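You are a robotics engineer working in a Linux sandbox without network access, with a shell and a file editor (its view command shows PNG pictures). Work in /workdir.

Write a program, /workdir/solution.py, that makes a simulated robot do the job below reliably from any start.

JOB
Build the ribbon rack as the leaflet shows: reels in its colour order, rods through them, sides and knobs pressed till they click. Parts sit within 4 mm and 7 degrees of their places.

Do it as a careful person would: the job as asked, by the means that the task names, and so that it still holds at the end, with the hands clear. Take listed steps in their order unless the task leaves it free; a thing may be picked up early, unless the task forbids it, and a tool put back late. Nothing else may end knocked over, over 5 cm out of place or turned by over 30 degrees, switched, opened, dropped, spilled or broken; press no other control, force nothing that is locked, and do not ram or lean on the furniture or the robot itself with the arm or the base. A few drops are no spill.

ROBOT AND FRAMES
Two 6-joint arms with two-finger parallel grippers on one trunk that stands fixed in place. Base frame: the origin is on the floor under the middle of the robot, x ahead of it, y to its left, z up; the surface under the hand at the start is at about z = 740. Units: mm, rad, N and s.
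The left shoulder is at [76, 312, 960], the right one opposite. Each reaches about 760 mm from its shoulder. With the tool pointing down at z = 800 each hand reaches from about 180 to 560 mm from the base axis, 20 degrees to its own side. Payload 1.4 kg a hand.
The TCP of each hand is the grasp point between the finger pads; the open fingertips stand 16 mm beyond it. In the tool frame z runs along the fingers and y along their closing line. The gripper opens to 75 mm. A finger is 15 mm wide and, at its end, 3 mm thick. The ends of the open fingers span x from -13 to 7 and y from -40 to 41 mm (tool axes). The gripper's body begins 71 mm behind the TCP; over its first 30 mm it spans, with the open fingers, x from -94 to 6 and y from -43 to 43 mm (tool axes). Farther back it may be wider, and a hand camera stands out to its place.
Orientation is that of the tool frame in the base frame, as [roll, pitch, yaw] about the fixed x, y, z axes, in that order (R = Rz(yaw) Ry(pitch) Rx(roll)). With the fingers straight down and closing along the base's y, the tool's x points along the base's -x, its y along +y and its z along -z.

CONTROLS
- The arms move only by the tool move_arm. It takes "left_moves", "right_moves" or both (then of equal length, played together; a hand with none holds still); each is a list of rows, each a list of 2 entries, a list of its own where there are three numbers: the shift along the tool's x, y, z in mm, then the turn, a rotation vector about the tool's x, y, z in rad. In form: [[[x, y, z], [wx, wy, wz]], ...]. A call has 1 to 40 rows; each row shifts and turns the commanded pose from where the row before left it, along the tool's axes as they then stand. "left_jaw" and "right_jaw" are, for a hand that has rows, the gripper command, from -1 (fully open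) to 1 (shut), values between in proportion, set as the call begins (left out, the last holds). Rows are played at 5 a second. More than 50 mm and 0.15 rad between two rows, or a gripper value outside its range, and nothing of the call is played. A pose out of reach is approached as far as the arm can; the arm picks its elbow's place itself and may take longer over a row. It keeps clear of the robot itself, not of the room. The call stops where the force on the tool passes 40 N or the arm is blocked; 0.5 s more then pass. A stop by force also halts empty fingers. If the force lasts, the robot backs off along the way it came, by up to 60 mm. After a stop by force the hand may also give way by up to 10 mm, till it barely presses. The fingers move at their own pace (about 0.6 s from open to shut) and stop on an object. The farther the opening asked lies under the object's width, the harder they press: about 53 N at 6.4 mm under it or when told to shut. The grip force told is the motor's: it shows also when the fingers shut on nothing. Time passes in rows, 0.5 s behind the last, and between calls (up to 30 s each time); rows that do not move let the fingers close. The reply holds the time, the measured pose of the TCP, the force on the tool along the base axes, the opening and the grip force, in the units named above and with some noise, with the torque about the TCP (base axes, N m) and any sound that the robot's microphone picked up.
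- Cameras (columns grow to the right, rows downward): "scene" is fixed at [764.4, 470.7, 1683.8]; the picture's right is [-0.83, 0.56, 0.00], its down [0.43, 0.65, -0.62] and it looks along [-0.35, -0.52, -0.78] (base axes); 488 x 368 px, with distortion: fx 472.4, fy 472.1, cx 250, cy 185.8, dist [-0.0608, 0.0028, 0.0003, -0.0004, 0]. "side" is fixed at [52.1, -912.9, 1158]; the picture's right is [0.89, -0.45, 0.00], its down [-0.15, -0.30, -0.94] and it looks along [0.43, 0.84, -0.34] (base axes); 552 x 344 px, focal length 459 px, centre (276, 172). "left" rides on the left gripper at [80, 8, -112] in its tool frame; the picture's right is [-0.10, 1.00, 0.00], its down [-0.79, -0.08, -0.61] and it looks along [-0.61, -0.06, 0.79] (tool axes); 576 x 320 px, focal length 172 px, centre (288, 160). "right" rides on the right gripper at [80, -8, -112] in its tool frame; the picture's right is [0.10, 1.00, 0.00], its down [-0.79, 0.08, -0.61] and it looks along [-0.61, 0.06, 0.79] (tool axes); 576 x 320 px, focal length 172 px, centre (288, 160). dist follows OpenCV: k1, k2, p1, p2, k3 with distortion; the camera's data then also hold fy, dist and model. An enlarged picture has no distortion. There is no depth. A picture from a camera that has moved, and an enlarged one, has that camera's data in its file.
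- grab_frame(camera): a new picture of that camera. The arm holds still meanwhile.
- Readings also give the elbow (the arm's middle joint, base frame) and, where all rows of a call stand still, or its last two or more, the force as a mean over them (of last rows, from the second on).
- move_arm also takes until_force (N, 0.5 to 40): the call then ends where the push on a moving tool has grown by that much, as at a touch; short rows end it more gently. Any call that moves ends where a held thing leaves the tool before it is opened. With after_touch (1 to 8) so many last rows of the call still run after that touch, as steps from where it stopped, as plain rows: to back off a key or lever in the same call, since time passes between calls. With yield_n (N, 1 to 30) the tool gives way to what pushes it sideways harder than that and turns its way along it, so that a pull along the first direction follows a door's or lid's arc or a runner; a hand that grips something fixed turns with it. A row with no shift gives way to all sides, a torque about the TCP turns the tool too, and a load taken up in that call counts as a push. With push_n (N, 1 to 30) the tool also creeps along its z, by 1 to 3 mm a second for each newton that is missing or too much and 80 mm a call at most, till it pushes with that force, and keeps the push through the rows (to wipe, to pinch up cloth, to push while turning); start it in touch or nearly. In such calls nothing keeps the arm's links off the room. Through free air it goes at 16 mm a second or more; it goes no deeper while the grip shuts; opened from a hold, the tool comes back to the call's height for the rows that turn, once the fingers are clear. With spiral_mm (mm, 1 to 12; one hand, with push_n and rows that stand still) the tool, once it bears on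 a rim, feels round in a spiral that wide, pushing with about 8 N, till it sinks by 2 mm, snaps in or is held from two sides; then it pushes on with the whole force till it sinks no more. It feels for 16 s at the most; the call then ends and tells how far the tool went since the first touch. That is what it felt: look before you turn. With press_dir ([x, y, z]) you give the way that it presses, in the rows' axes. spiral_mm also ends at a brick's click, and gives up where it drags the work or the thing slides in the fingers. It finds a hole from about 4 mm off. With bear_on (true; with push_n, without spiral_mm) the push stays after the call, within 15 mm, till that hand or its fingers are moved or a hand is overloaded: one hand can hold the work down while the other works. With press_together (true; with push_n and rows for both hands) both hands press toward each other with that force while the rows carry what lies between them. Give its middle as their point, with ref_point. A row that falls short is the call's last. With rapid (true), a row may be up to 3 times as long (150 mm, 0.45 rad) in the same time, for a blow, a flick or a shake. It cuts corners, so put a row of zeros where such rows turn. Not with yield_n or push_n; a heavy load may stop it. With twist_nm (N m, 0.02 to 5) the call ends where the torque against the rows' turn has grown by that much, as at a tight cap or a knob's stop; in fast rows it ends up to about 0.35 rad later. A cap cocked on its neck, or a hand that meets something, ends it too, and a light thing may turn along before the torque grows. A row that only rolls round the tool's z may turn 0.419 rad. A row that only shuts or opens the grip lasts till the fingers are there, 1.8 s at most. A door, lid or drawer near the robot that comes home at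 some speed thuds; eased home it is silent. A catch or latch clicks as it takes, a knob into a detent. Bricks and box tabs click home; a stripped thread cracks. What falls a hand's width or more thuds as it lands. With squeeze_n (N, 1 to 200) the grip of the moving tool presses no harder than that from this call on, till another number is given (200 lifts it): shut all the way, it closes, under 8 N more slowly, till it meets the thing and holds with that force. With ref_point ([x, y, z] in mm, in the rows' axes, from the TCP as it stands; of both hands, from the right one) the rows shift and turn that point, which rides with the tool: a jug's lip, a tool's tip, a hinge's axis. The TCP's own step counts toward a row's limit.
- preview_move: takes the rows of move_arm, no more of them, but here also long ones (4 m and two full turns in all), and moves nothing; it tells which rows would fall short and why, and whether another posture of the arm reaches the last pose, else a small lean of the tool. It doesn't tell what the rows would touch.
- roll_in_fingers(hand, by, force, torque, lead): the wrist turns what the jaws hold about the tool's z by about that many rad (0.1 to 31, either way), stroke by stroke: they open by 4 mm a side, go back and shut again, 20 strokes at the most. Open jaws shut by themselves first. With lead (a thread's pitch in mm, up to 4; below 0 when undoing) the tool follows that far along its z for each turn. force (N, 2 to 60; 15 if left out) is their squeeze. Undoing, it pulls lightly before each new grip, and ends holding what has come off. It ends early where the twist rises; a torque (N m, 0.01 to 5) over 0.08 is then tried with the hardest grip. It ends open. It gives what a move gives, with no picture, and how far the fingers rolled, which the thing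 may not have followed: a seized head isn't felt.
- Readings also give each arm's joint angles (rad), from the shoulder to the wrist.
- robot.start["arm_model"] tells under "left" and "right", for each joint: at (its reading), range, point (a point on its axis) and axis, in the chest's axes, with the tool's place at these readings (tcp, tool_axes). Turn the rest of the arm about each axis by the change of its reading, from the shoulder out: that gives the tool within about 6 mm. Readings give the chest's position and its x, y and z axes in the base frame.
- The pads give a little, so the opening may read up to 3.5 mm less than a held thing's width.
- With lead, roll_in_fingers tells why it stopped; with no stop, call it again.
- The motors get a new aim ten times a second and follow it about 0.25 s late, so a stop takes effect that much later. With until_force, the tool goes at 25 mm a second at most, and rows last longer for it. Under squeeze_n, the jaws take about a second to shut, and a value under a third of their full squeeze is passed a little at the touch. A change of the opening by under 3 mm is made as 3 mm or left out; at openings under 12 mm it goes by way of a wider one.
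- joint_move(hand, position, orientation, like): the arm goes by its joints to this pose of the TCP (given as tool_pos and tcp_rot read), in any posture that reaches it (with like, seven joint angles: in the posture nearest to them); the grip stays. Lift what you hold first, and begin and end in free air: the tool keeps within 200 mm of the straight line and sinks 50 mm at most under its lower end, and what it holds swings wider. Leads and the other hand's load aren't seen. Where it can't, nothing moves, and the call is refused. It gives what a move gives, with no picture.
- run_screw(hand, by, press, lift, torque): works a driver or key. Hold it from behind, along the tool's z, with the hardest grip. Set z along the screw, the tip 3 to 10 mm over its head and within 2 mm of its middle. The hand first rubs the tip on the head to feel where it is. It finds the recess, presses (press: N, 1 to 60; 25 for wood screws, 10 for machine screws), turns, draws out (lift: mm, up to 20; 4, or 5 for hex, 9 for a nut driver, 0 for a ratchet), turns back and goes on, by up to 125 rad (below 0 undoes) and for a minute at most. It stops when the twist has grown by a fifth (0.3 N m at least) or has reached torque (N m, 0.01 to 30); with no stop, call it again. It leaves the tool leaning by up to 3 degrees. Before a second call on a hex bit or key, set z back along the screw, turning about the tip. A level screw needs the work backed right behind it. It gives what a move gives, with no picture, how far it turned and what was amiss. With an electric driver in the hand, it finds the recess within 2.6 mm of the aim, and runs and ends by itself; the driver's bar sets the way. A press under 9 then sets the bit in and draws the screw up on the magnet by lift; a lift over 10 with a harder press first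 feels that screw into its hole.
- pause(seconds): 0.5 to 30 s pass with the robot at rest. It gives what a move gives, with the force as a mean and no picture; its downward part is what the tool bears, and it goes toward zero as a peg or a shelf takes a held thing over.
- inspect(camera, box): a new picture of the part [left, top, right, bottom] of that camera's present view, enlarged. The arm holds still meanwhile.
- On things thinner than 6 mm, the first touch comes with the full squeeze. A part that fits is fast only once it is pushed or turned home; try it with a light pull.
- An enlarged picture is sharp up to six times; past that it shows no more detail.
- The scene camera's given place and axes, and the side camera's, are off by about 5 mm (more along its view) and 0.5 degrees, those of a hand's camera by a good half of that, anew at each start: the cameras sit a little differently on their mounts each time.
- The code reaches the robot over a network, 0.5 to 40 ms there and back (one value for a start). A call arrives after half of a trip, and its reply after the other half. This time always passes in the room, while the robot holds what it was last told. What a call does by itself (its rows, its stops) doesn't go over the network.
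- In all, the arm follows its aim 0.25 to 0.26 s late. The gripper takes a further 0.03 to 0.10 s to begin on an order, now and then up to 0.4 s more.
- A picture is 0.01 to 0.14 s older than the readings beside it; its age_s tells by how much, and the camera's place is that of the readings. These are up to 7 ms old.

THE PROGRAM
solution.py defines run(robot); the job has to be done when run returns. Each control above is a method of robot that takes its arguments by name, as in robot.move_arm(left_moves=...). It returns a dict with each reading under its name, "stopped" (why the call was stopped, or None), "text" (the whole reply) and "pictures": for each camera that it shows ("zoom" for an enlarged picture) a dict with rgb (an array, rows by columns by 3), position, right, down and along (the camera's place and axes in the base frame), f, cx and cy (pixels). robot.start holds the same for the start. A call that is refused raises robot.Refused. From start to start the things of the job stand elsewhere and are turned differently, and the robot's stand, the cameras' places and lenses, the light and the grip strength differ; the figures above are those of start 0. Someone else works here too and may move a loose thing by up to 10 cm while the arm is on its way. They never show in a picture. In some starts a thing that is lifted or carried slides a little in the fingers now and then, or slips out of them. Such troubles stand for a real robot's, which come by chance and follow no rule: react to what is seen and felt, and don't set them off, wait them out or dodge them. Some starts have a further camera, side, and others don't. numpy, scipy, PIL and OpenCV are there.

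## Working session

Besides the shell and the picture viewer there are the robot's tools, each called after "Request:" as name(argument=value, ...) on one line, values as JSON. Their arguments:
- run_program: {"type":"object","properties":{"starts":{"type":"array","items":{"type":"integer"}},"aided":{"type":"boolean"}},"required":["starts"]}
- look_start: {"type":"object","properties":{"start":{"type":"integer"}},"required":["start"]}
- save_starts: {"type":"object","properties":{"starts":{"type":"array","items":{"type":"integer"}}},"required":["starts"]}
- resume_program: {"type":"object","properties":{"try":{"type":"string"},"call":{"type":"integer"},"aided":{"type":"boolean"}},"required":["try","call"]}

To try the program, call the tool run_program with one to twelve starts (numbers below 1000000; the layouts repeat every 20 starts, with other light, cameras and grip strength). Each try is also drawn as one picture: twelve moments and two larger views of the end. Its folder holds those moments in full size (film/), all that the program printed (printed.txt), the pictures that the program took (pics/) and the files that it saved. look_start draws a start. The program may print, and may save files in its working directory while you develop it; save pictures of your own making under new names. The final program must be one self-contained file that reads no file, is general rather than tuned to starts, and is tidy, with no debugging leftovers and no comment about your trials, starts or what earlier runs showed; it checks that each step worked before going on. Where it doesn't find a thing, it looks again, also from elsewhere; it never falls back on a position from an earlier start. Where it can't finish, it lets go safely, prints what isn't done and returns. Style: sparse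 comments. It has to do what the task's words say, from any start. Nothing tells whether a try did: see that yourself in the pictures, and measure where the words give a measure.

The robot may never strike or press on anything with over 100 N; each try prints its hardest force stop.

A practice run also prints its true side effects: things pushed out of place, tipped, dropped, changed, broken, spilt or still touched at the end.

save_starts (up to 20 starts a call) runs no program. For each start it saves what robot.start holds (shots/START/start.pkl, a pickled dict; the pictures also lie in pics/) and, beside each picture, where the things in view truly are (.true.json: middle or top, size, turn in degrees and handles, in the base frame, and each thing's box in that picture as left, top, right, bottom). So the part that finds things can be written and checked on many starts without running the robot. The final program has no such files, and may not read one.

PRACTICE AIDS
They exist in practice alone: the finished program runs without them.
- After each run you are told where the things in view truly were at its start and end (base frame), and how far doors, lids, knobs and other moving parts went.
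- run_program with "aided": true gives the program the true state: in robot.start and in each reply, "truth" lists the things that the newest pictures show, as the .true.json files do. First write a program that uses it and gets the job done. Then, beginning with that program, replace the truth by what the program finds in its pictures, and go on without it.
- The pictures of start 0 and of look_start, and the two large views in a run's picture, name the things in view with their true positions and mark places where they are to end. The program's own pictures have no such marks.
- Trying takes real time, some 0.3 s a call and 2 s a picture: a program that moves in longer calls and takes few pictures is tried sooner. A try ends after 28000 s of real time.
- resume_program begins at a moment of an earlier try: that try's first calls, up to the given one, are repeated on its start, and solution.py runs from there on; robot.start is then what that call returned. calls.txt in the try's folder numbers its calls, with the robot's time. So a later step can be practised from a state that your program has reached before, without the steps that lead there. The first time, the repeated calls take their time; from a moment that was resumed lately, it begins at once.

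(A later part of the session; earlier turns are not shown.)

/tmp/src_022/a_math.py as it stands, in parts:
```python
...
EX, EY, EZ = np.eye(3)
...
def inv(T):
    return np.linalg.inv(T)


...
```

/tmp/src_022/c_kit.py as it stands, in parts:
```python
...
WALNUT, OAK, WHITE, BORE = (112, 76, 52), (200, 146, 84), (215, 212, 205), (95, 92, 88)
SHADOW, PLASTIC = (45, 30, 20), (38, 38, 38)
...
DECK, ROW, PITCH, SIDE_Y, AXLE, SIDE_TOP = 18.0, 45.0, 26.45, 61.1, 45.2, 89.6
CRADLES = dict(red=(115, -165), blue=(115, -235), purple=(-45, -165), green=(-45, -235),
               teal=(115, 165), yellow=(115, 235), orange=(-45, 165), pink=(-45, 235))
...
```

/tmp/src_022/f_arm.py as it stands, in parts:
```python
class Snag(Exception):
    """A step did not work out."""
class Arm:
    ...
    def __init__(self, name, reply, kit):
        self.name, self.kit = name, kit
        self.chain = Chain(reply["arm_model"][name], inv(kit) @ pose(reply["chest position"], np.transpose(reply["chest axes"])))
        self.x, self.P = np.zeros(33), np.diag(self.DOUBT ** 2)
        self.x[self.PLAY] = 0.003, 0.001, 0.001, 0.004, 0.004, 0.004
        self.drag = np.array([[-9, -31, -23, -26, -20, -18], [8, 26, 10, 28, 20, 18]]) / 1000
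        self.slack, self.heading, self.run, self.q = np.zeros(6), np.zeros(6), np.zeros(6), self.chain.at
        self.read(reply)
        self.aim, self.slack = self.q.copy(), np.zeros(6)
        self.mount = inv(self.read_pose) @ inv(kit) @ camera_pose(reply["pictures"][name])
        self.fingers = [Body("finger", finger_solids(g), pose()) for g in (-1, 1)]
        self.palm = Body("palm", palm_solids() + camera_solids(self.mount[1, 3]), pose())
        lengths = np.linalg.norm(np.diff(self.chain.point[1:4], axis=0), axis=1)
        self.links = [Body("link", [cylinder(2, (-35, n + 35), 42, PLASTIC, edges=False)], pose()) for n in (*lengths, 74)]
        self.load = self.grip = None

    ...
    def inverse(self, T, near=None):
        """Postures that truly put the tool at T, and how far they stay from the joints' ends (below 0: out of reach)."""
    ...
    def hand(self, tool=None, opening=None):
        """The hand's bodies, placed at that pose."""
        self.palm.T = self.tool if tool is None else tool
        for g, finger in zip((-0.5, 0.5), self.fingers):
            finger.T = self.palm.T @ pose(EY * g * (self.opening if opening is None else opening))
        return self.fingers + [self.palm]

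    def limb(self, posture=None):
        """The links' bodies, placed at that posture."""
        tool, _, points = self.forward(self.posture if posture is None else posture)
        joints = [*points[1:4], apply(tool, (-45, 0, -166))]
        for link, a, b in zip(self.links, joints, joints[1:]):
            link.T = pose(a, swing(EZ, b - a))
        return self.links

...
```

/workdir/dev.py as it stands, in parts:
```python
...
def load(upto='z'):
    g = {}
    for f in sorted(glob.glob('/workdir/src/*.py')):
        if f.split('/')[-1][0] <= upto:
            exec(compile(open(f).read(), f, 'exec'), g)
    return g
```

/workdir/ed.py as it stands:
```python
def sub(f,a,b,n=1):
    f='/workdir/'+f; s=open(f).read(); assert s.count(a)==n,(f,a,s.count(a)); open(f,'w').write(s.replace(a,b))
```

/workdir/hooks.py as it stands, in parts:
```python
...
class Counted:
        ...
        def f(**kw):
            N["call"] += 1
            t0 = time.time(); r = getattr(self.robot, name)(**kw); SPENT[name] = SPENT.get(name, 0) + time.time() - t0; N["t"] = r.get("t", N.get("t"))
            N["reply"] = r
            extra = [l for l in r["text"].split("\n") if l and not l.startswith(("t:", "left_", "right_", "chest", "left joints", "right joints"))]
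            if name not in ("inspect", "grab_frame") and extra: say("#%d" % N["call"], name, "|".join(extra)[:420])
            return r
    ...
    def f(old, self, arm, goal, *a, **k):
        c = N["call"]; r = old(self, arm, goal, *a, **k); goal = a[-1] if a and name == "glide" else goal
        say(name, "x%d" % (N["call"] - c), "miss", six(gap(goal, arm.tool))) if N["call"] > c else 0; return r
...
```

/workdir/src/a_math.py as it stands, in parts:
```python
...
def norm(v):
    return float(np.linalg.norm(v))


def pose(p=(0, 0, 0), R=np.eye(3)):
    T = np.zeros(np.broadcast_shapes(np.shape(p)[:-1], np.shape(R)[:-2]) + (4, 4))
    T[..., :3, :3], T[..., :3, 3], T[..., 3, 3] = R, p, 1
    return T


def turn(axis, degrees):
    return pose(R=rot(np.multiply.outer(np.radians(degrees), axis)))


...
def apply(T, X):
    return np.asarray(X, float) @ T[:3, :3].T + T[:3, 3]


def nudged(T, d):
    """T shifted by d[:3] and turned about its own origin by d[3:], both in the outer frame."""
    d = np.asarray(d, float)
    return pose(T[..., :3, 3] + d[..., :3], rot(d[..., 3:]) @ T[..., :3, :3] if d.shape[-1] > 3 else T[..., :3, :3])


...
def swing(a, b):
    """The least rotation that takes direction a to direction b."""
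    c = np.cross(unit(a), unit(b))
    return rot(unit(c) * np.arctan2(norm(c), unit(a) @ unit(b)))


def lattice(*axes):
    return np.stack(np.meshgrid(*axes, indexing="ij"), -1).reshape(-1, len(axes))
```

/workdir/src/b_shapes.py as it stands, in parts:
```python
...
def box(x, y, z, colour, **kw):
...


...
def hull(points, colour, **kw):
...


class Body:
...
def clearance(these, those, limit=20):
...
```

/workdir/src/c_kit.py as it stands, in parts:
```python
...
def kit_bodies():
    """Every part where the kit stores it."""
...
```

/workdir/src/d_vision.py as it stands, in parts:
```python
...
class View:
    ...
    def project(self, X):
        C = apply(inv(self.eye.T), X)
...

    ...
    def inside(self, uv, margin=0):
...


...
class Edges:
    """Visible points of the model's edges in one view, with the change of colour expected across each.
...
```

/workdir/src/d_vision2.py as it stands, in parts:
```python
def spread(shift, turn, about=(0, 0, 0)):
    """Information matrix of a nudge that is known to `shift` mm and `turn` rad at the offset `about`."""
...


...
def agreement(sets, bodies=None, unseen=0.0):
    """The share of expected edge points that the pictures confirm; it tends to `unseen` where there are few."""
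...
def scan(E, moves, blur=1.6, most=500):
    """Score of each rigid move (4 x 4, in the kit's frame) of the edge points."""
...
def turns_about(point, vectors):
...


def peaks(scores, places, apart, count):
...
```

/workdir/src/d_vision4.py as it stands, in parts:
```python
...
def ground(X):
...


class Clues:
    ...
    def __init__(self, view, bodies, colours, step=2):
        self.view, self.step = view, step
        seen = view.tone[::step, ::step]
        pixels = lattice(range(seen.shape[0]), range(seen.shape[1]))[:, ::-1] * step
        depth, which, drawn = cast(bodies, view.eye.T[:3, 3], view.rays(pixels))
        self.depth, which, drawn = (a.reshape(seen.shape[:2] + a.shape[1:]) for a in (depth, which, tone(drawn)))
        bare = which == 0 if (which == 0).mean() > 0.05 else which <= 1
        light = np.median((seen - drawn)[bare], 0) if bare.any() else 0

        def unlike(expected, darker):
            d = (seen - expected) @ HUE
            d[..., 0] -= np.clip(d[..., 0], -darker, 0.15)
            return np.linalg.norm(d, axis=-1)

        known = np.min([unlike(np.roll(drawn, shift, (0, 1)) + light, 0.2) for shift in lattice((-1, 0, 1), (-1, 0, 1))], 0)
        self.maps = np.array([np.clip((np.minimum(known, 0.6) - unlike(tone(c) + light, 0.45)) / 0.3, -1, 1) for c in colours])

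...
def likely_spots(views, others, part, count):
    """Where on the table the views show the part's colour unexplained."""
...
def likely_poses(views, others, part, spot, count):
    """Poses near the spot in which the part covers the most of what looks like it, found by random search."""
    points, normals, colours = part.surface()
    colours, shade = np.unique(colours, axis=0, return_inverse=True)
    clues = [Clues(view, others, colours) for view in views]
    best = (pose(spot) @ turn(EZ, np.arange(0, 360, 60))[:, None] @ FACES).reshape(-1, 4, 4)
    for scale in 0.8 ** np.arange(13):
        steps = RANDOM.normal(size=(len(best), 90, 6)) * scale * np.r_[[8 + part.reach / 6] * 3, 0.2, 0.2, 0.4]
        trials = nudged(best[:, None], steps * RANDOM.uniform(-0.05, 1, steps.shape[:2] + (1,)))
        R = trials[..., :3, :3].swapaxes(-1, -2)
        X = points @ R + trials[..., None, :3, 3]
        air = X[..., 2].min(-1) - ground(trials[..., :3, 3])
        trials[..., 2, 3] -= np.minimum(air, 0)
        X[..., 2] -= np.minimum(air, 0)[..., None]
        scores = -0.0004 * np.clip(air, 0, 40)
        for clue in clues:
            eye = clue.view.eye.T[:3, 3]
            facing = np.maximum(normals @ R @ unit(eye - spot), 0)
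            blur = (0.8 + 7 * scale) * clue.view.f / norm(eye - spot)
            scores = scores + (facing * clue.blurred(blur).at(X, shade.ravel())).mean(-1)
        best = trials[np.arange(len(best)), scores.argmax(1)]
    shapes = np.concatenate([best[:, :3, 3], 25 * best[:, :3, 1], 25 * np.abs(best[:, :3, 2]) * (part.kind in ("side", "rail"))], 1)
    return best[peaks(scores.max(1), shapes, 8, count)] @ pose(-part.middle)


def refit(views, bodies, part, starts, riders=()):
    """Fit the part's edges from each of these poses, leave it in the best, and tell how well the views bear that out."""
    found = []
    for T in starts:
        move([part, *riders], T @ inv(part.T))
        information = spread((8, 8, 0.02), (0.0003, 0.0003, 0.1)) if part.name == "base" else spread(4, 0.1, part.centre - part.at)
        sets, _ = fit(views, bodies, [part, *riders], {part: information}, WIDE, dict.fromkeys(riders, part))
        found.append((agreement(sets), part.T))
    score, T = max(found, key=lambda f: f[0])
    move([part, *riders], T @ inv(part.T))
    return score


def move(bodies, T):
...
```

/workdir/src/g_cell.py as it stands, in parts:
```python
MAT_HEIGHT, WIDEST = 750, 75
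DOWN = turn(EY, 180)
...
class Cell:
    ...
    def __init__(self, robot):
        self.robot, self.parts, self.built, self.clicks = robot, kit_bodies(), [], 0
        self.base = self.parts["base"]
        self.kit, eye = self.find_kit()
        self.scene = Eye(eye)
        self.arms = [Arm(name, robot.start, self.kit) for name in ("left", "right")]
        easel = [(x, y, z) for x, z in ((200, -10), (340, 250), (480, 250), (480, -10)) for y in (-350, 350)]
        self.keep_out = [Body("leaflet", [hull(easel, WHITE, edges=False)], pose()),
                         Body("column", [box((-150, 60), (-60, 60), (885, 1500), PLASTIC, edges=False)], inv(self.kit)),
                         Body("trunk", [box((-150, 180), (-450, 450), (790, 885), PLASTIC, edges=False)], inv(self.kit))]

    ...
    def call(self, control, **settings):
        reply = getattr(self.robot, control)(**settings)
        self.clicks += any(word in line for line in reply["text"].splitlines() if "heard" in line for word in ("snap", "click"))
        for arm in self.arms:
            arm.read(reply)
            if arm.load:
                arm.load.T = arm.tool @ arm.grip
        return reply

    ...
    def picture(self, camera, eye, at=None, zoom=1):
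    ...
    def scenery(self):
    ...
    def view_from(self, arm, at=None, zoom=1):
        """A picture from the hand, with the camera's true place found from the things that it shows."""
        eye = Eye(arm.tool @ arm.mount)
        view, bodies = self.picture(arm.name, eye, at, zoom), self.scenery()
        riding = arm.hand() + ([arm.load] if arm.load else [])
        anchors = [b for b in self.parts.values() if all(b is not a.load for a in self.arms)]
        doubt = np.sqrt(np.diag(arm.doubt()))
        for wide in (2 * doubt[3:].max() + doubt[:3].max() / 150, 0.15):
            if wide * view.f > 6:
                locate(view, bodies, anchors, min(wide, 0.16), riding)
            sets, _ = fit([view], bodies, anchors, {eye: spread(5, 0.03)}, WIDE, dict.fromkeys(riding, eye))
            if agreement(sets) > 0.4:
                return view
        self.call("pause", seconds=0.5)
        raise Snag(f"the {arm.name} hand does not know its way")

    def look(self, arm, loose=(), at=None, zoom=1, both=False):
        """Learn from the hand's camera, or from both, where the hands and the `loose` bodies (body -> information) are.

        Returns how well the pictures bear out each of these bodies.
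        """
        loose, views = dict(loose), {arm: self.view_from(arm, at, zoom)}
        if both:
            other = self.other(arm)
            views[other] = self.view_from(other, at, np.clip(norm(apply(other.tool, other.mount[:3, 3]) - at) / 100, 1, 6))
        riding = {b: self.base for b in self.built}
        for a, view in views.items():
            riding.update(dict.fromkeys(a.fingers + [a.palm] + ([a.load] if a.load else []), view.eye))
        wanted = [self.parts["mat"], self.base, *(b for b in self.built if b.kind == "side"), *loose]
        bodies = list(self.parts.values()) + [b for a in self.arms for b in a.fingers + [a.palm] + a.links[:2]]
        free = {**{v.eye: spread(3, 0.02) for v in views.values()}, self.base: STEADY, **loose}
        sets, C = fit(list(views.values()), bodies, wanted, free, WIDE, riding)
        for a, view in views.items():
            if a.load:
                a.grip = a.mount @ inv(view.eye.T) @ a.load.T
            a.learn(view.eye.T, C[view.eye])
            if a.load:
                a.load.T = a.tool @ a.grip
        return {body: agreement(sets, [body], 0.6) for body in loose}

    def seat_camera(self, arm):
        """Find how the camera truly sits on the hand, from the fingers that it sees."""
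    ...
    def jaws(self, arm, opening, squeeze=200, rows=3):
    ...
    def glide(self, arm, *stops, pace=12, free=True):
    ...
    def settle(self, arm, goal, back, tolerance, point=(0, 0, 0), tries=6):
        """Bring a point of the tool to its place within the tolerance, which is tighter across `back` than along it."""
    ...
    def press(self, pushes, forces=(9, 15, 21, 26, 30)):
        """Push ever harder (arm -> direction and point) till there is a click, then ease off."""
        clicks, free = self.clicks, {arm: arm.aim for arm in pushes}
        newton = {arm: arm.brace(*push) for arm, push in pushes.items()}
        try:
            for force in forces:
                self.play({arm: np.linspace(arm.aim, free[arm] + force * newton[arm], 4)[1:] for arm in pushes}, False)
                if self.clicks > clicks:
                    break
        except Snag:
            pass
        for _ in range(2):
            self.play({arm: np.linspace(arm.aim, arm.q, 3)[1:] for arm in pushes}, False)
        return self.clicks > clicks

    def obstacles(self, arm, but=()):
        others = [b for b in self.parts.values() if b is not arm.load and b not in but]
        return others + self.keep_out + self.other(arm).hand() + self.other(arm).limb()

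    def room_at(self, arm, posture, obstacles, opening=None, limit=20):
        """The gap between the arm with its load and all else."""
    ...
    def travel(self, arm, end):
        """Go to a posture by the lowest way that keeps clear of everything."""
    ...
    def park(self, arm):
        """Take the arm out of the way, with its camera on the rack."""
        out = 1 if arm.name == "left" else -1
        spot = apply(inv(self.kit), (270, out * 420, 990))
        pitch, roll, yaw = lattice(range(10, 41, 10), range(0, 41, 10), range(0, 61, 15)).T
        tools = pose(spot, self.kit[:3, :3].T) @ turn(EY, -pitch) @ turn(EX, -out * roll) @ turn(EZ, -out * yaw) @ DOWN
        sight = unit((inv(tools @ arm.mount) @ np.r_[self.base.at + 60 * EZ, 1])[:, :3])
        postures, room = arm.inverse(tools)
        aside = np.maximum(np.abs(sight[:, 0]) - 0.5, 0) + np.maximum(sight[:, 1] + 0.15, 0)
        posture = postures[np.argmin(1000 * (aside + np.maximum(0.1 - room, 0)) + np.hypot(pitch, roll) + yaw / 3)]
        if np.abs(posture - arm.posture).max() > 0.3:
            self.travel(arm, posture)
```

View /workdir/v/m.png

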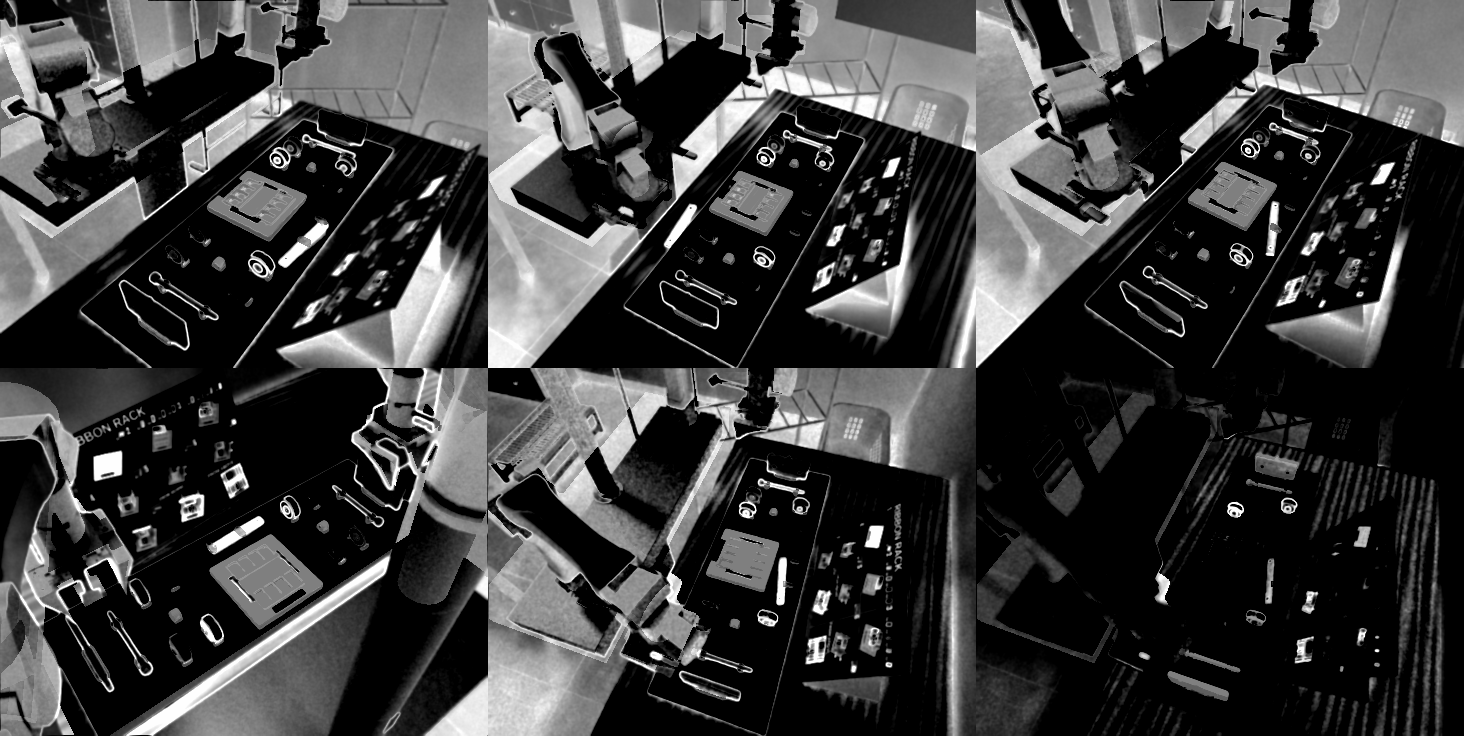

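```bash
cd /workdir; cat > src/h_plan.py <<'E'
def grasps(width, spots, yaws, axis, tilts, pad):
    """Widths and tool poses in a part's frame: over each spot, turned and tilted, with that spot at `pad` in the tool's axes."""
    return [(width, pose(s) @ turn(axis, t) @ turn(EZ, yaw) @ DOWN @ pose(-np.array(pad))) for s in spots for yaw in yaws for t in tilts]


class Kind:
    """How parts of one kind are taken.

    `turns` are the rotations under which such a part stays the same; `rough` grasps only serve to move it.
    """

    def __init__(self, squeeze, care, turns, fine, rough):
        self.squeeze, self.care, self.turns, self.fine, self.round = squeeze, care, np.array(turns), len(fine), len(turns) > 4
        self.widths, self.holds = (np.array(a) for a in zip(*fine, *rough))


SPINS, HALVES, MIDDLE = turn(EY, np.arange(0, 360, 10)), turn(EZ, [0, 180]), [(0, 0, 0)]
KINDS = dict(
    reel=Kind(20, 2, [s @ h for s in SPINS for h in HALVES], grasps(54, MIDDLE, [90], EX, range(-49, 50, 7), (-2, 0, 2)),
              grasps(54, MIDDLE, [90], EX, (-56, -41, 41, 56), (0, 0, 12))
              + grasps(21.4, [(0, 0, 12)], [0], EX, [0], (-2, 0, 2))),
    side=Kind(200, 1.5, HALVES, grasps(11.7, [(0, 0, 54)], [0], EY, range(-40, 41, 8), (-2, 0, 0)),
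              grasps(8, [(0, 0, 81.2)], [90], EX, (-45, -54), (3.5, 0, 13.2))),
    rail=Kind(200, 1.2, [h @ f for h in HALVES for f in turn(EY, [0, 180])],
              grasps(21.5, MIDDLE, [90], EX, range(-36, 37, 12), (-2, 0, 7)) + grasps(21.5, MIDDLE, [90], EX, range(-36, 37, 12), (-1, 0, 12)),
              [(w, turn(EY, roll) @ g) for roll in (-28, -14, 0, 14, 28)
               for w, g in grasps(21.5, np.outer((-45, 0, 45), EY), [90], EX, (-24, 0, 24), (0, 0, 13))]),
    rod=Kind(200, 0.8, SPINS, grasps(21.8, [(0, 8.6, 0)], [-90], EX, [-45], (0, 0, 14)),
             grasps(21.8, [(0, 8, 0)], [-90, 90], EX, [-25, 0, 25], (0, 0, 12))),
    knob=Kind(200, 0.8, SPINS, grasps(21.8, MIDDLE, [90], EX, [45], (0, 0, 14)),
              grasps(21.8, MIDDLE, [-90, 90], EX, [-54, -36, -15, 15, 36, 54], (0, 0, 14))))
Carry = namedtuple("Carry", "cost arm width tool rest", defaults=(np.inf, None, None, None, None))
SPARE = 12


def upright(part, T):
    """The same pose of a round part, spun so that its own z points up."""
    if not KINDS[part.kind].round:
        return T
    return T @ turn(EY, np.degrees(np.arctan2(T[2, 0], T[2, 2])))


def lifted(T):
    return nudged(T, np.outer((0, 25, 60), EZ))


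class Holds:
    """The ways in which one arm can hold a part at the first of the poses `stops` and take it through the others."""

    def __init__(self, arm, part, stops, obstacles, spare=SPARE, fine=False):
        kind, held = KINDS[part.kind], arm.load is part
        self.arm, self.obstacles, self.spare, self.way = arm, obstacles, spare, np.array(stops) @ inv(stops[0])
        self.widths, holds = ([arm.width], inv(arm.grip)[None]) if held else (kind.widths, kind.holds)
        self.leeway = 1.5 * held
        self.tools = upright(part, stops[0]) @ kind.turns @ holds[:, None]
        tilt = np.arccos(np.clip(-self.tools[..., 2, 2], -1, 1))
        level = np.abs(self.tools[..., 2, 1])
        self.cost = np.where(tilt < 1.05 + 0.15 * held, (tilt / 0.6) ** 2 + (level / 0.4) ** 2, np.inf)
        self.cost[kind.fine:] += np.inf if fine else 1
        self.postures = np.zeros(self.cost.shape + (len(stops), 6))
        for i, offset in enumerate(self.way):
            live = np.isfinite(self.cost)
            if live.any():
                q, room = arm.inverse(offset @ self.tools[live], self.postures[live, i - 1] if i else None)
                strain = (np.maximum(1.15 - q[:, 2], 0) / 0.3) ** 2 + (np.maximum(0.2 - room, 0) / 0.15) ** 2
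                self.cost[live] += np.where(room > -0.08 * held, strain / len(stops), np.inf)
                self.postures[live, i] = q
        self.checked = {}

    def room(self, hold, k):
        arm, width = self.arm, self.widths[hold]
        least = clearance(arm.hand(self.tools[hold, k], width)[:2], self.obstacles, 7.5) + 0.5
        for offset, posture in zip(self.way, self.postures[hold, k]):
            if least > 0:
                *fingers, palm = arm.hand(offset @ self.tools[hold, k], min(width + self.spare, WIDEST))
                least = clearance(fingers, self.obstacles, least)
                least = clearance([palm] + arm.limb(posture)[1:], self.obstacles, least + 7) - 7
        return least + self.leeway

    def best(self, hold):
        """Cost and tool pose of the best clear way to use this grasp."""
        if hold not in self.checked:
            found = np.inf, None
            for k in np.argsort(self.cost[hold]):
                if self.cost[hold, k] >= found[0]:
                    break
                room = self.room(hold, k)
                if room > 1.5:
                    found = min(found, (self.cost[hold, k] + 4 / room, self.tools[hold, k]), key=lambda f: f[0])
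            self.checked[hold] = found
        return self.checked[hold]


def best_carry(sources, goals):
    """Of the arms' holds at two places, the cheapest pair with one arm and one grasp."""
    bounds = [(a.cost[j].min() + b.cost[j].min(), j, a, b) for a in sources for b in goals if a.arm is b.arm for j in range(len(a.cost))]
    best = Carry()
    for bound, j, a, b in sorted(bounds, key=lambda x: x[0]):
        if bound >= best.cost:
            break
        if np.isfinite(b.best(j)[0]) and a.best(j)[0] + b.best(j)[0] < best.cost:
            best = Carry(a.best(j)[0] + b.best(j)[0], a.arm, a.widths[j], a.best(j)[1])
    return best


def rests(cell, part, coming=()):
    """Free places where a part may wait to be taken anew, the handiest first."""
    mat = cell.parts["mat"]
    others, blocks = [b for b in cell.parts.values() if b not in (part, mat)] + list(coming), Body("blocks", mat.solids[2:], mat.T)
    if part.kind == "reel":
        poses = pose([(x, y, 27) for x, y in CRADLES.values()])
    else:
        lying = dict(rod=pose((0, 50, 10.7)) @ turn(EX, 2.3), knob=pose(10.9 * EZ), rail=pose(5.8 * EZ), side=pose(12.3 * EZ))[part.kind]
        spots = lattice((-90, -45, 0, 35, 70, 115, 150), np.arange(-345, 346, 38.3), [0])
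        poses = (pose(spots)[:, None] @ turn(EZ, np.arange(0, 360 if KINDS[part.kind].round else 180, 45)) @ lying).reshape(-1, 4, 4)
    remote = np.linalg.norm((apply(cell.kit, (poses @ np.r_[part.middle, 1])[:, :3])[:, :2] - (400, 0)) * (1, 0.7), axis=1)
    for T in poses[np.argsort(remote)]:
        trial = copy.copy(part)
        trial.T = T
        if (ground(apply(T, part.skin) * (1.03, 1, 1)) == 0).all() and clearance([trial], others, 16) >= 16:
            if part.kind == "reel" or clearance([trial], [blocks], 5) >= 5:
                yield T


def plan_carry(cell, part, stops, arms, coming=()):
    """The next carry: straight to the poses `stops`, or first to a rest. The bodies `coming` will be there by then."""
    now = cell.fixtures(part)
    later = now + list(coming)
    goals = [Holds(arm, part, stops, later, 8, True) for arm in arms]
    sources = [Holds(arm, part, cell.way_out(part), now) for arm in cell.arms]
    options = [best_carry([Holds(arm, part, cell.way_out(part), later) for arm in arms] if coming else sources, goals)]
    if options[0].cost > min(goal.cost.min() for goal in goals) + 8:
        for T in itertools.islice(rests(cell, part, coming), 250):
            second = best_carry([Holds(arm, part, lifted(T), later) for arm in arms], goals).cost
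            if second + 3 < options[0].cost:
                first = best_carry(sources, [Holds(arm, part, lifted(T), now) for arm in cell.arms])
                options.append(first._replace(cost=max(first.cost, second) + 0.2 * min(first.cost, second) + 3, rest=T))
            if sum(np.isfinite(o.cost) for o in options) > 7:
                break
    carry = min(options, key=lambda o: o.cost)
    if not np.isfinite(carry.cost):
        raise Snag(f"there is no way to take the {part.name}")
    return carry
E
cat > src/i_job.py <<'E'
STORED, LOOSE = spread((4, 4, 0.2), (0.01, 0.005, 0.1)), spread((4, 4, 1), (0.04, 0.04, 0.1))


def unspun(part, before, after):
    """The pose `after`, less any spin since `before` that a round part cannot show."""
    return pose(after[:3, 3], swing(before[:3, 1], after[:3, 1]) @ before[:3, :3]) if KINDS[part.kind].round else after


def seated(part, grip):
    """The part's pose in the hand once the pads have squared and centred it."""
    across = grip[1, :3]
    square = (1, 0, 1) if KINDS[part.kind].round and abs(across[1]) < 0.7 else np.abs(across) == np.abs(across).max()
    T = nudged(grip, np.r_[0, -grip[1, 3], 0, 0, 0, 0])
    return pose(12 * EZ, swing(grip[:3, :3] @ (across * square), EY)) @ pose(-12 * EZ) @ T if part.kind != "side" else T


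class Handler(Finder):
    """Taking, holding and letting go of parts."""

    def hover(self, arm, tool, way=EZ, least=40):
        """Travel to the first roomy pose on the way back from `tool`."""
        obstacles, options = self.obstacles(arm), []
        for back in range(least, 125, 12):
            posture, room = arm.inverse(nudged(tool, back * way))
            if room > -0.1:
                options.append((self.room_at(arm, posture, obstacles, limit=12), -back, posture))
                if options[-1][0] >= 12:
                    break
        if not options:
            raise Snag(f"the {arm.name} hand cannot get there")
        self.travel(arm, max(options, key=lambda o: o[:2])[2])

    def look_at(self, arm, part, zoom=1):
        before = part.T
        seen = self.look(arm, {part: LOOSE if part in self.moved else STORED}, part.centre, zoom)[part]
        if seen < (0.2 if part in self.moved else 0.33):
            part.T = before
            raise Snag(f"the {part.name} is not where it was")
        part.T = unspun(part, before, part.T)

    def pick(self, part, carry):
        arm, grip = carry.arm, inv(carry.tool) @ part.T

        def above(height):
            return nudged(part.T @ inv(grip), height * EZ)

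        self.jaws(arm, carry.width + SPARE)
        self.hover(arm, carry.tool)
        self.look_at(arm, part)
        near = next((h for h in range(18, 60, 4) if clearance(arm.hand(above(h), 0)[:2], [part], 3) >= 3), 60)
        self.glide(arm, above(near))
        self.look_at(arm, part, 2)
        self.settle(arm, above(near), 10 * EZ, 2.5)
        self.glide(arm, above(1), pace=8)
        self.settle(arm, above(0), 10 * EZ, KINDS[part.kind].care, tries=3)
        self.grasp(arm, part, carry.width)
        arm.load, arm.grip = part, seated(part, inv(arm.tool) @ part.T)
        part.T = arm.tool @ arm.grip
        self.moved.add(part)
        self.look_held(arm, part.centre)
        self.draw_out(arm)

    def grasp(self, arm, part, width):
        arm.width = width
        self.jaws(arm, 0, KINDS[part.kind].squeeze, 6)
        if abs(arm.opening - width) > 4:
            raise Snag(f"the grip on the {part.name} missed")

    def draw_out(self, arm):
        self.glide(arm, *self.way_out(arm.load)[1:] @ inv(arm.grip), free=False)

    def look_held(self, arm, at, zoom=2, both=False, turns=(0.015, 0.05, 0.015)):
        part, before = arm.load, arm.grip
        if arm.opening < arm.width - 4:
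            raise Snag(f"the {part.name} has slipped out")
        axes = np.kron(np.eye(2), arm.tool[:3, :3])
        information = axes @ spread((1, 0.3, 1), turns) @ axes.T
        if self.look(arm, {part: information}, at, zoom, both)[part] < 0.27:
            arm.grip = before
            self.find_in_hand(arm)
            self.look(arm, {part: information}, at, zoom, both)
        arm.grip = unspun(part, before, arm.grip)
        part.T = arm.tool @ arm.grip

    def holding(self, arm, tool, T):
        """The pose nearest to `tool` in which the hand has its load at T."""
        kind, now = KINDS[arm.load.kind], (tool @ arm.grip)[:3, :3]
        if kind.round:
            way = np.sign(now[:, 1] @ T[:3, 1]) if arm.load.kind == "reel" else 1
            return pose(T[:3, 3], swing(now[:, 1], way * T[:3, 1]) @ now) @ inv(arm.grip)
        return max(T @ kind.turns, key=lambda S: np.trace(S[:3, :3].T @ now)) @ inv(arm.grip)

    def aim(self, arm, stops, spare):
        """If the present grip serves for these poses of the load: a function from such a pose to the tool's."""
        tool = Holds(arm, arm.load, stops, self.fixtures(arm.load), spare).best(0)[1]
        return None if tool is None else lambda T: self.holding(arm, tool, T)

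    def release(self, arm, back=55 * EZ):
        arm.load = None
        self.jaws(arm, arm.width + 10)
        self.glide(arm, nudged(arm.tool, back))

    def put_down(self, arm, rest=None):
        """Set the load down at that rest, or at the first that the grip serves for."""
        part = arm.load
        for T in itertools.chain([] if rest is None else [rest], rests(self, part)):
            goal = self.aim(arm, lifted(T), 10)
            if goal:
                break
        else:
            raise Snag(f"there is no place for the {part.name}")
        self.hover(arm, goal(T), least=30)
        self.look_held(arm, part.centre, 1)
        self.glide(arm, goal(nudged(T, 11 * EZ)), pace=8)
        self.look_held(arm, part.centre, 1)
        self.settle(arm, goal(nudged(T, 11 * EZ)), 10 * EZ, 1.5, arm.grip[:3, 3], 3)
        self.glide(arm, goal(nudged(T, -2 * EZ)), pace=4, free=False)
        self.look_held(arm, part.centre, 1)
        self.release(arm)
        self.look_at(arm, part)
E
cat > src/i_find.py <<'E'
class Finder(Cell):
    """Noticing what is not where it should be, and finding it."""

    def in_rack(self, part, point=(0, 0, 0)):
        return apply(inv(self.base.T) @ part.T, point)

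    def way_out(self, part):
        """The poses through which a part comes free: along its axle if it sits on one, else upwards."""
        x, y, z = self.in_rack(part)
        if part.kind in ("rod", "knob") and max(abs(abs(x) - ROW), abs(z - AXLE), abs(y - 60) - 165) < 8 and abs(part.T[1, 1]) > 0.95:
            out = self.base.T[:3, 1] * (max(230 - y, 5) if part.kind == "rod" else -25)
            return nudged(part.T, [0 * out, out / 2, out, out + 25 * EZ])
        return lifted(part.T)

    def overlook(self, arm, y, height, yaw=0):
        shoulder, spot = arm.chain.point[0], np.array([0, y, height])
        bearing = np.degrees(np.arctan2(*(spot - shoulder)[1::-1]))
        tools = pose(spot) @ turn(EZ, bearing) @ turn(EY, np.array([-15, -30, -45])) @ turn(EZ, yaw) @ DOWN
        postures, room = arm.inverse(tools)
        self.travel(arm, postures[(room > 0).argmax()])

    def wake(self, arm):
        """Show the arm the kit from well above, so that it learns its own errors."""
        y = arm.chain.point[0, 1]
        self.overlook(arm, np.clip(y, -330, 330), 200)
        self.seat_camera(arm)
        self.look(arm)
        self.overlook(arm, y / 2, 150, 50 * np.sign(y))
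        self.look(arm)
        self.park(arm)

    def overview(self):
        views = {"scene": self.picture("scene", self.scene), **{arm.name: self.view_from(arm) for arm in self.arms}}
        return {camera: view for camera, view in views.items() if view}

    def close_ups(self, views, at, reach):
        shots = []
        for camera, view in views.items():
            uv, z = view.project(at)
            if z > 40 and view.inside(uv):
                shots.append(self.picture(camera, view.eye, at, np.clip(view.size[1] * z / view.f / (2.6 * reach + 50), 1, 6)))
        return shots

    def guesses(self, views, part):
        """Places to look at closely, each with a function from the close-ups to likely poses of the part."""
        T, others = part.T, [b for b in self.scenery() if b is not part] + [self.trunk]
        yield part.centre, lambda shots: [T]
        if part is self.base:
            steps = np.arange(-120, 121, 3)
            moves = (pose(lattice(steps, steps, [0]))[:, None] @ turns_about(part.at, np.outer(np.arange(-0.5, 0.51, 0.05), EZ))).reshape(-1, 4, 4)
            scores = sum(scan(Edges(v, self.scenery(), [part, *self.built]), moves, most=150) for v in views.values())
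            for i in peaks(scores, moves[:, :3, 3], 12, 3):
                yield apply(moves[i] @ T, part.middle), lambda shots: [moves[i] @ T]
        else:
            for spot in likely_spots(views.values(), others, part, 6):
                yield spot, lambda shots: likely_poses(shots, others, part, spot, 5)

    def find(self, part, places):
        """Look for the part, with the hands at each of these places in turn; tell whether it was found."""
        riders, start, best = self.built if part is self.base else [], part.T, (0, part.T)
        for y in places:
            for arm, side in zip(self.arms, (1, -1)):
                self.park(arm) if y is None else self.overlook(arm, side * y, 210)
            views = self.overview()
            for i, (spot, poses) in enumerate(self.guesses(views, part)):
                shots = self.close_ups(views, spot, part.reach * (1.4 if i else 1))
                score = refit(shots, self.scenery(), part, poses(shots), riders) if shots else 0
                best = max(best, (score, part.T), key=lambda b: b[0])
                move([part, *riders], start @ inv(part.T))
                if score > 0.58:
                    break
            if best[0] > 0.42:
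                move([part, *riders], best[1] @ inv(part.T))
                self.moved.add(part)
                return True
        return False

    def find_in_hand(self, arm):
        """Find the load anew, where it has slid or turned between the pads."""
        part, view = arm.load, self.view_from(arm)
        if view:
            tool, steps, found = view.eye.T @ inv(arm.mount), np.arange(-18, 19, 1.5), []
            bodies = [self.parts["mat"], part] + arm.hand(tool)
            shifts = tool @ pose(lattice(steps, [0], steps))[:, None] @ pose(8 * EZ) @ turn(EY, np.arange(-8, 9, 2)) @ pose(-8 * EZ) @ inv(tool)
            for angle in range(-90, 91, 18):
                part.T = tool @ pose(8 * EZ) @ turn(EY, angle) @ pose(-8 * EZ) @ arm.grip
                scores = scan(Edges(view, bodies, [part]), shifts.reshape(-1, 4, 4), most=120)
                found.append((scores.max() - abs(angle) / 1000, shifts.reshape(-1, 4, 4)[scores.argmax()] @ part.T))
            axes = np.kron(np.eye(2), tool[:3, :3])
            starts = [tool @ arm.grip] + [T for _, T in sorted(found, key=lambda f: -f[0])[:3]]
            if refit([view], self.scenery()[:-5] if 0 else bodies, part, starts, information=axes @ spread((3, 0.3, 3), (0.015, 0.1, 0.015)) @ axes.T) > 0.4:
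                arm.grip = inv(tool) @ part.T
        part.T = arm.tool @ arm.grip
E
python3 - <<'E'
from ed import sub
sub('src/i_find.py','self.scenery()[:-5] if 0 else bodies, part, starts, information=axes','bodies, part, starts, axes')
sub('src/i_find.py','''                score = refit(shots, self.scenery(), part, poses(shots), riders) if shots else 0''','''                score = refit(shots, self.scenery(), part, poses(shots), information, riders) if shots else 0''')
sub('src/i_find.py','''        for y in places:
''','''        information = spread((8, 8, 0.02), (0.0003, 0.0003, 0.1)) if part is self.base else spread(4, 0.1)
        for y in places:
''')
sub('src/d_vision4.py','def refit(views, bodies, part, starts, riders=()):','def refit(views, bodies, part, starts, information, riders=()):')
sub('src/d_vision4.py','''        information = spread((8, 8, 0.02), (0.0003, 0.0003, 0.1)) if part.name == "base" else spread(4, 0.1, part.centre - part.at)
''','')
sub('src/d_vision4.py','''        known = np.min([unlike(np.roll(drawn, shift, (0, 1)) + light, 0.2) for shift in lattice((-1, 0, 1), (-1, 0, 1))], 0)
''','''        known = np.min([unlike(np.roll(d, shift, (0, 1)) + light, 0.2) for d in (drawn, cv2.blur(drawn, (3, 3)))
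                        for shift in lattice((-1, 0, 1), (-1, 0, 1))], 0)
''')
sub('src/d_vision4.py','''        steps = RANDOM.normal(size=(len(best), 90, 6)) * scale * np.r_[[8 + part.reach / 6] * 3, 0.2, 0.2, 0.4]
        trials = nudged(best[:, None], steps * RANDOM.uniform(-0.05, 1, steps.shape[:2] + (1,)))
''','''        steps = RANDOM.normal(size=(len(best), 100, 6)) * RANDOM.uniform(0, scale, (len(best), 100, 1))
        shifts = steps[..., :3] * (8 + 0.6 * points.max(0)) @ best[:, :3, :3].swapaxes(-1, -2)
        trials = nudged(best[:, None], np.concatenate([shifts, steps[..., 3:] * (0.25, 0.25, 0.45)], -1))
''')
# cell
sub('src/g_cell.py','''        self.robot, self.parts, self.built, self.clicks = robot, kit_bodies(), [], 0
''','''        self.robot, self.parts, self.built, self.moved, self.lost, self.clicks = robot, kit_bodies(), [], set(), [], 0
''')
sub('src/g_cell.py','''        self.keep_out = [Body("leaflet", [hull(easel, WHITE, edges=False)], pose()),
                         Body("column", [box((-150, 60), (-60, 60), (885, 1500), PLASTIC, edges=False)], inv(self.kit)),
                         Body("trunk", [box((-150, 180), (-450, 450), (790, 885), PLASTIC, edges=False)], inv(self.kit))]''','''        self.trunk = Body("trunk", [box((-150, 180), (-450, 450), (790, 885), PLASTIC, edges=False)], inv(self.kit))
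        self.keep_out = [self.trunk, Body("leaflet", [hull(easel, WHITE, edges=False)], pose()),
                         Body("column", [box((-150, 60), (-60, 60), (885, 1500), PLASTIC, edges=False)], inv(self.kit))]''')
sub('src/g_cell.py','''        reply = getattr(self.robot, control)(**settings)
''','''        try:
            reply = getattr(self.robot, control)(**settings)
        except self.robot.Refused as refusal:
            raise Snag(f"{control} was refused: {refusal}")
''')
sub('src/g_cell.py','''            if agreement(sets) > 0.4:
                return view
        self.call("pause", seconds=0.5)
        raise Snag(f"the {arm.name} hand does not know its way")
''','''            if agreement(sets) > 0.4:
                return view
        if arm.load:
            arm.load.T = arm.tool @ arm.grip
''')
sub('src/g_cell.py','''"""A picture from the hand, with the camera's true place found from the things that it shows."""''','''"""A picture from the hand with the camera's true place, if that can be found from the things that it shows."""''')
sub('src/g_cell.py','''        loose, views = dict(loose), {arm: self.view_from(arm, at, zoom)}
        if both:
            other = self.other(arm)
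            views[other] = self.view_from(other, at, np.clip(norm(apply(other.tool, other.mount[:3, 3]) - at) / 100, 1, 6))
''','''        loose, views, other = dict(loose), {arm: self.view_from(arm, at, zoom) or self.view_from(arm)}, self.other(arm)
        if not views[arm]:
            raise Snag(f"the {arm.name} hand does not know its way")
        if both and (view := self.view_from(other, at, np.clip(norm(apply(other.tool, other.mount[:3, 3]) - at) / 100, 1, 6))):
            views[other] = view
''')
sub('src/g_cell.py','''        return {body: agreement(sets, [body], 0.6) for body in loose}''','''        return {body: agreement(sets, [body], 0.6) for body in [self.base, *loose]}''')
sub('src/g_cell.py','''    def obstacles(self, arm, but=()):
        others = [b for b in self.parts.values() if b is not arm.load and b not in but]
        return others + self.keep_out + self.other(arm).hand() + self.other(arm).limb()
''','''    def fixtures(self, but):
        return [b for b in self.parts.values() if b is not but and b not in self.lost] + self.keep_out

    def obstacles(self, arm):
        return self.fixtures(arm.load) + self.other(arm).hand() + self.other(arm).limb()
''')
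sub('src/g_cell.py','''        clicks, free = self.clicks, {arm: arm.aim for arm in pushes}''','''        free = {arm: arm.aim for arm in pushes}''')
sub('src/g_cell.py','''                if self.clicks > clicks:
                    break''','''                if self.clicks:
                    break''')
sub('src/g_cell.py','return self.clicks > clicks','return self.clicks > 0')
sub('src/g_cell.py','''        if np.abs(posture - arm.posture).max() > 0.3:
            self.travel(arm, posture)''','''        if np.abs(posture - arm.posture).max() > 0.3:
            self.travel(arm, posture)
            arm.settled = False''')
sub('src/g_cell.py','''            arm.settled = False''','')
sub('src/f_arm.py','self.load = self.grip = None','self.load, self.grip, self.width = None, None, 0')
E
mv src/i_job.py src/i_handle.py; mv src/i_find.py src/i_a_find.py; mv src/i_handle.py src/i_b_handle.py; tail -5 src/g_cell.py
```

```text
        aside = np.maximum(np.abs(sight[:, 0]) - 0.5, 0) + np.maximum(sight[:, 1] + 0.15, 0)
        posture = postures[np.argmin(1000 * (aside + np.maximum(0.1 - room, 0)) + np.hypot(pitch, roll) + yaw / 3)]
        if np.abs(posture - arm.posture).max() > 0.3:
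            self.travel(arm, posture)
```

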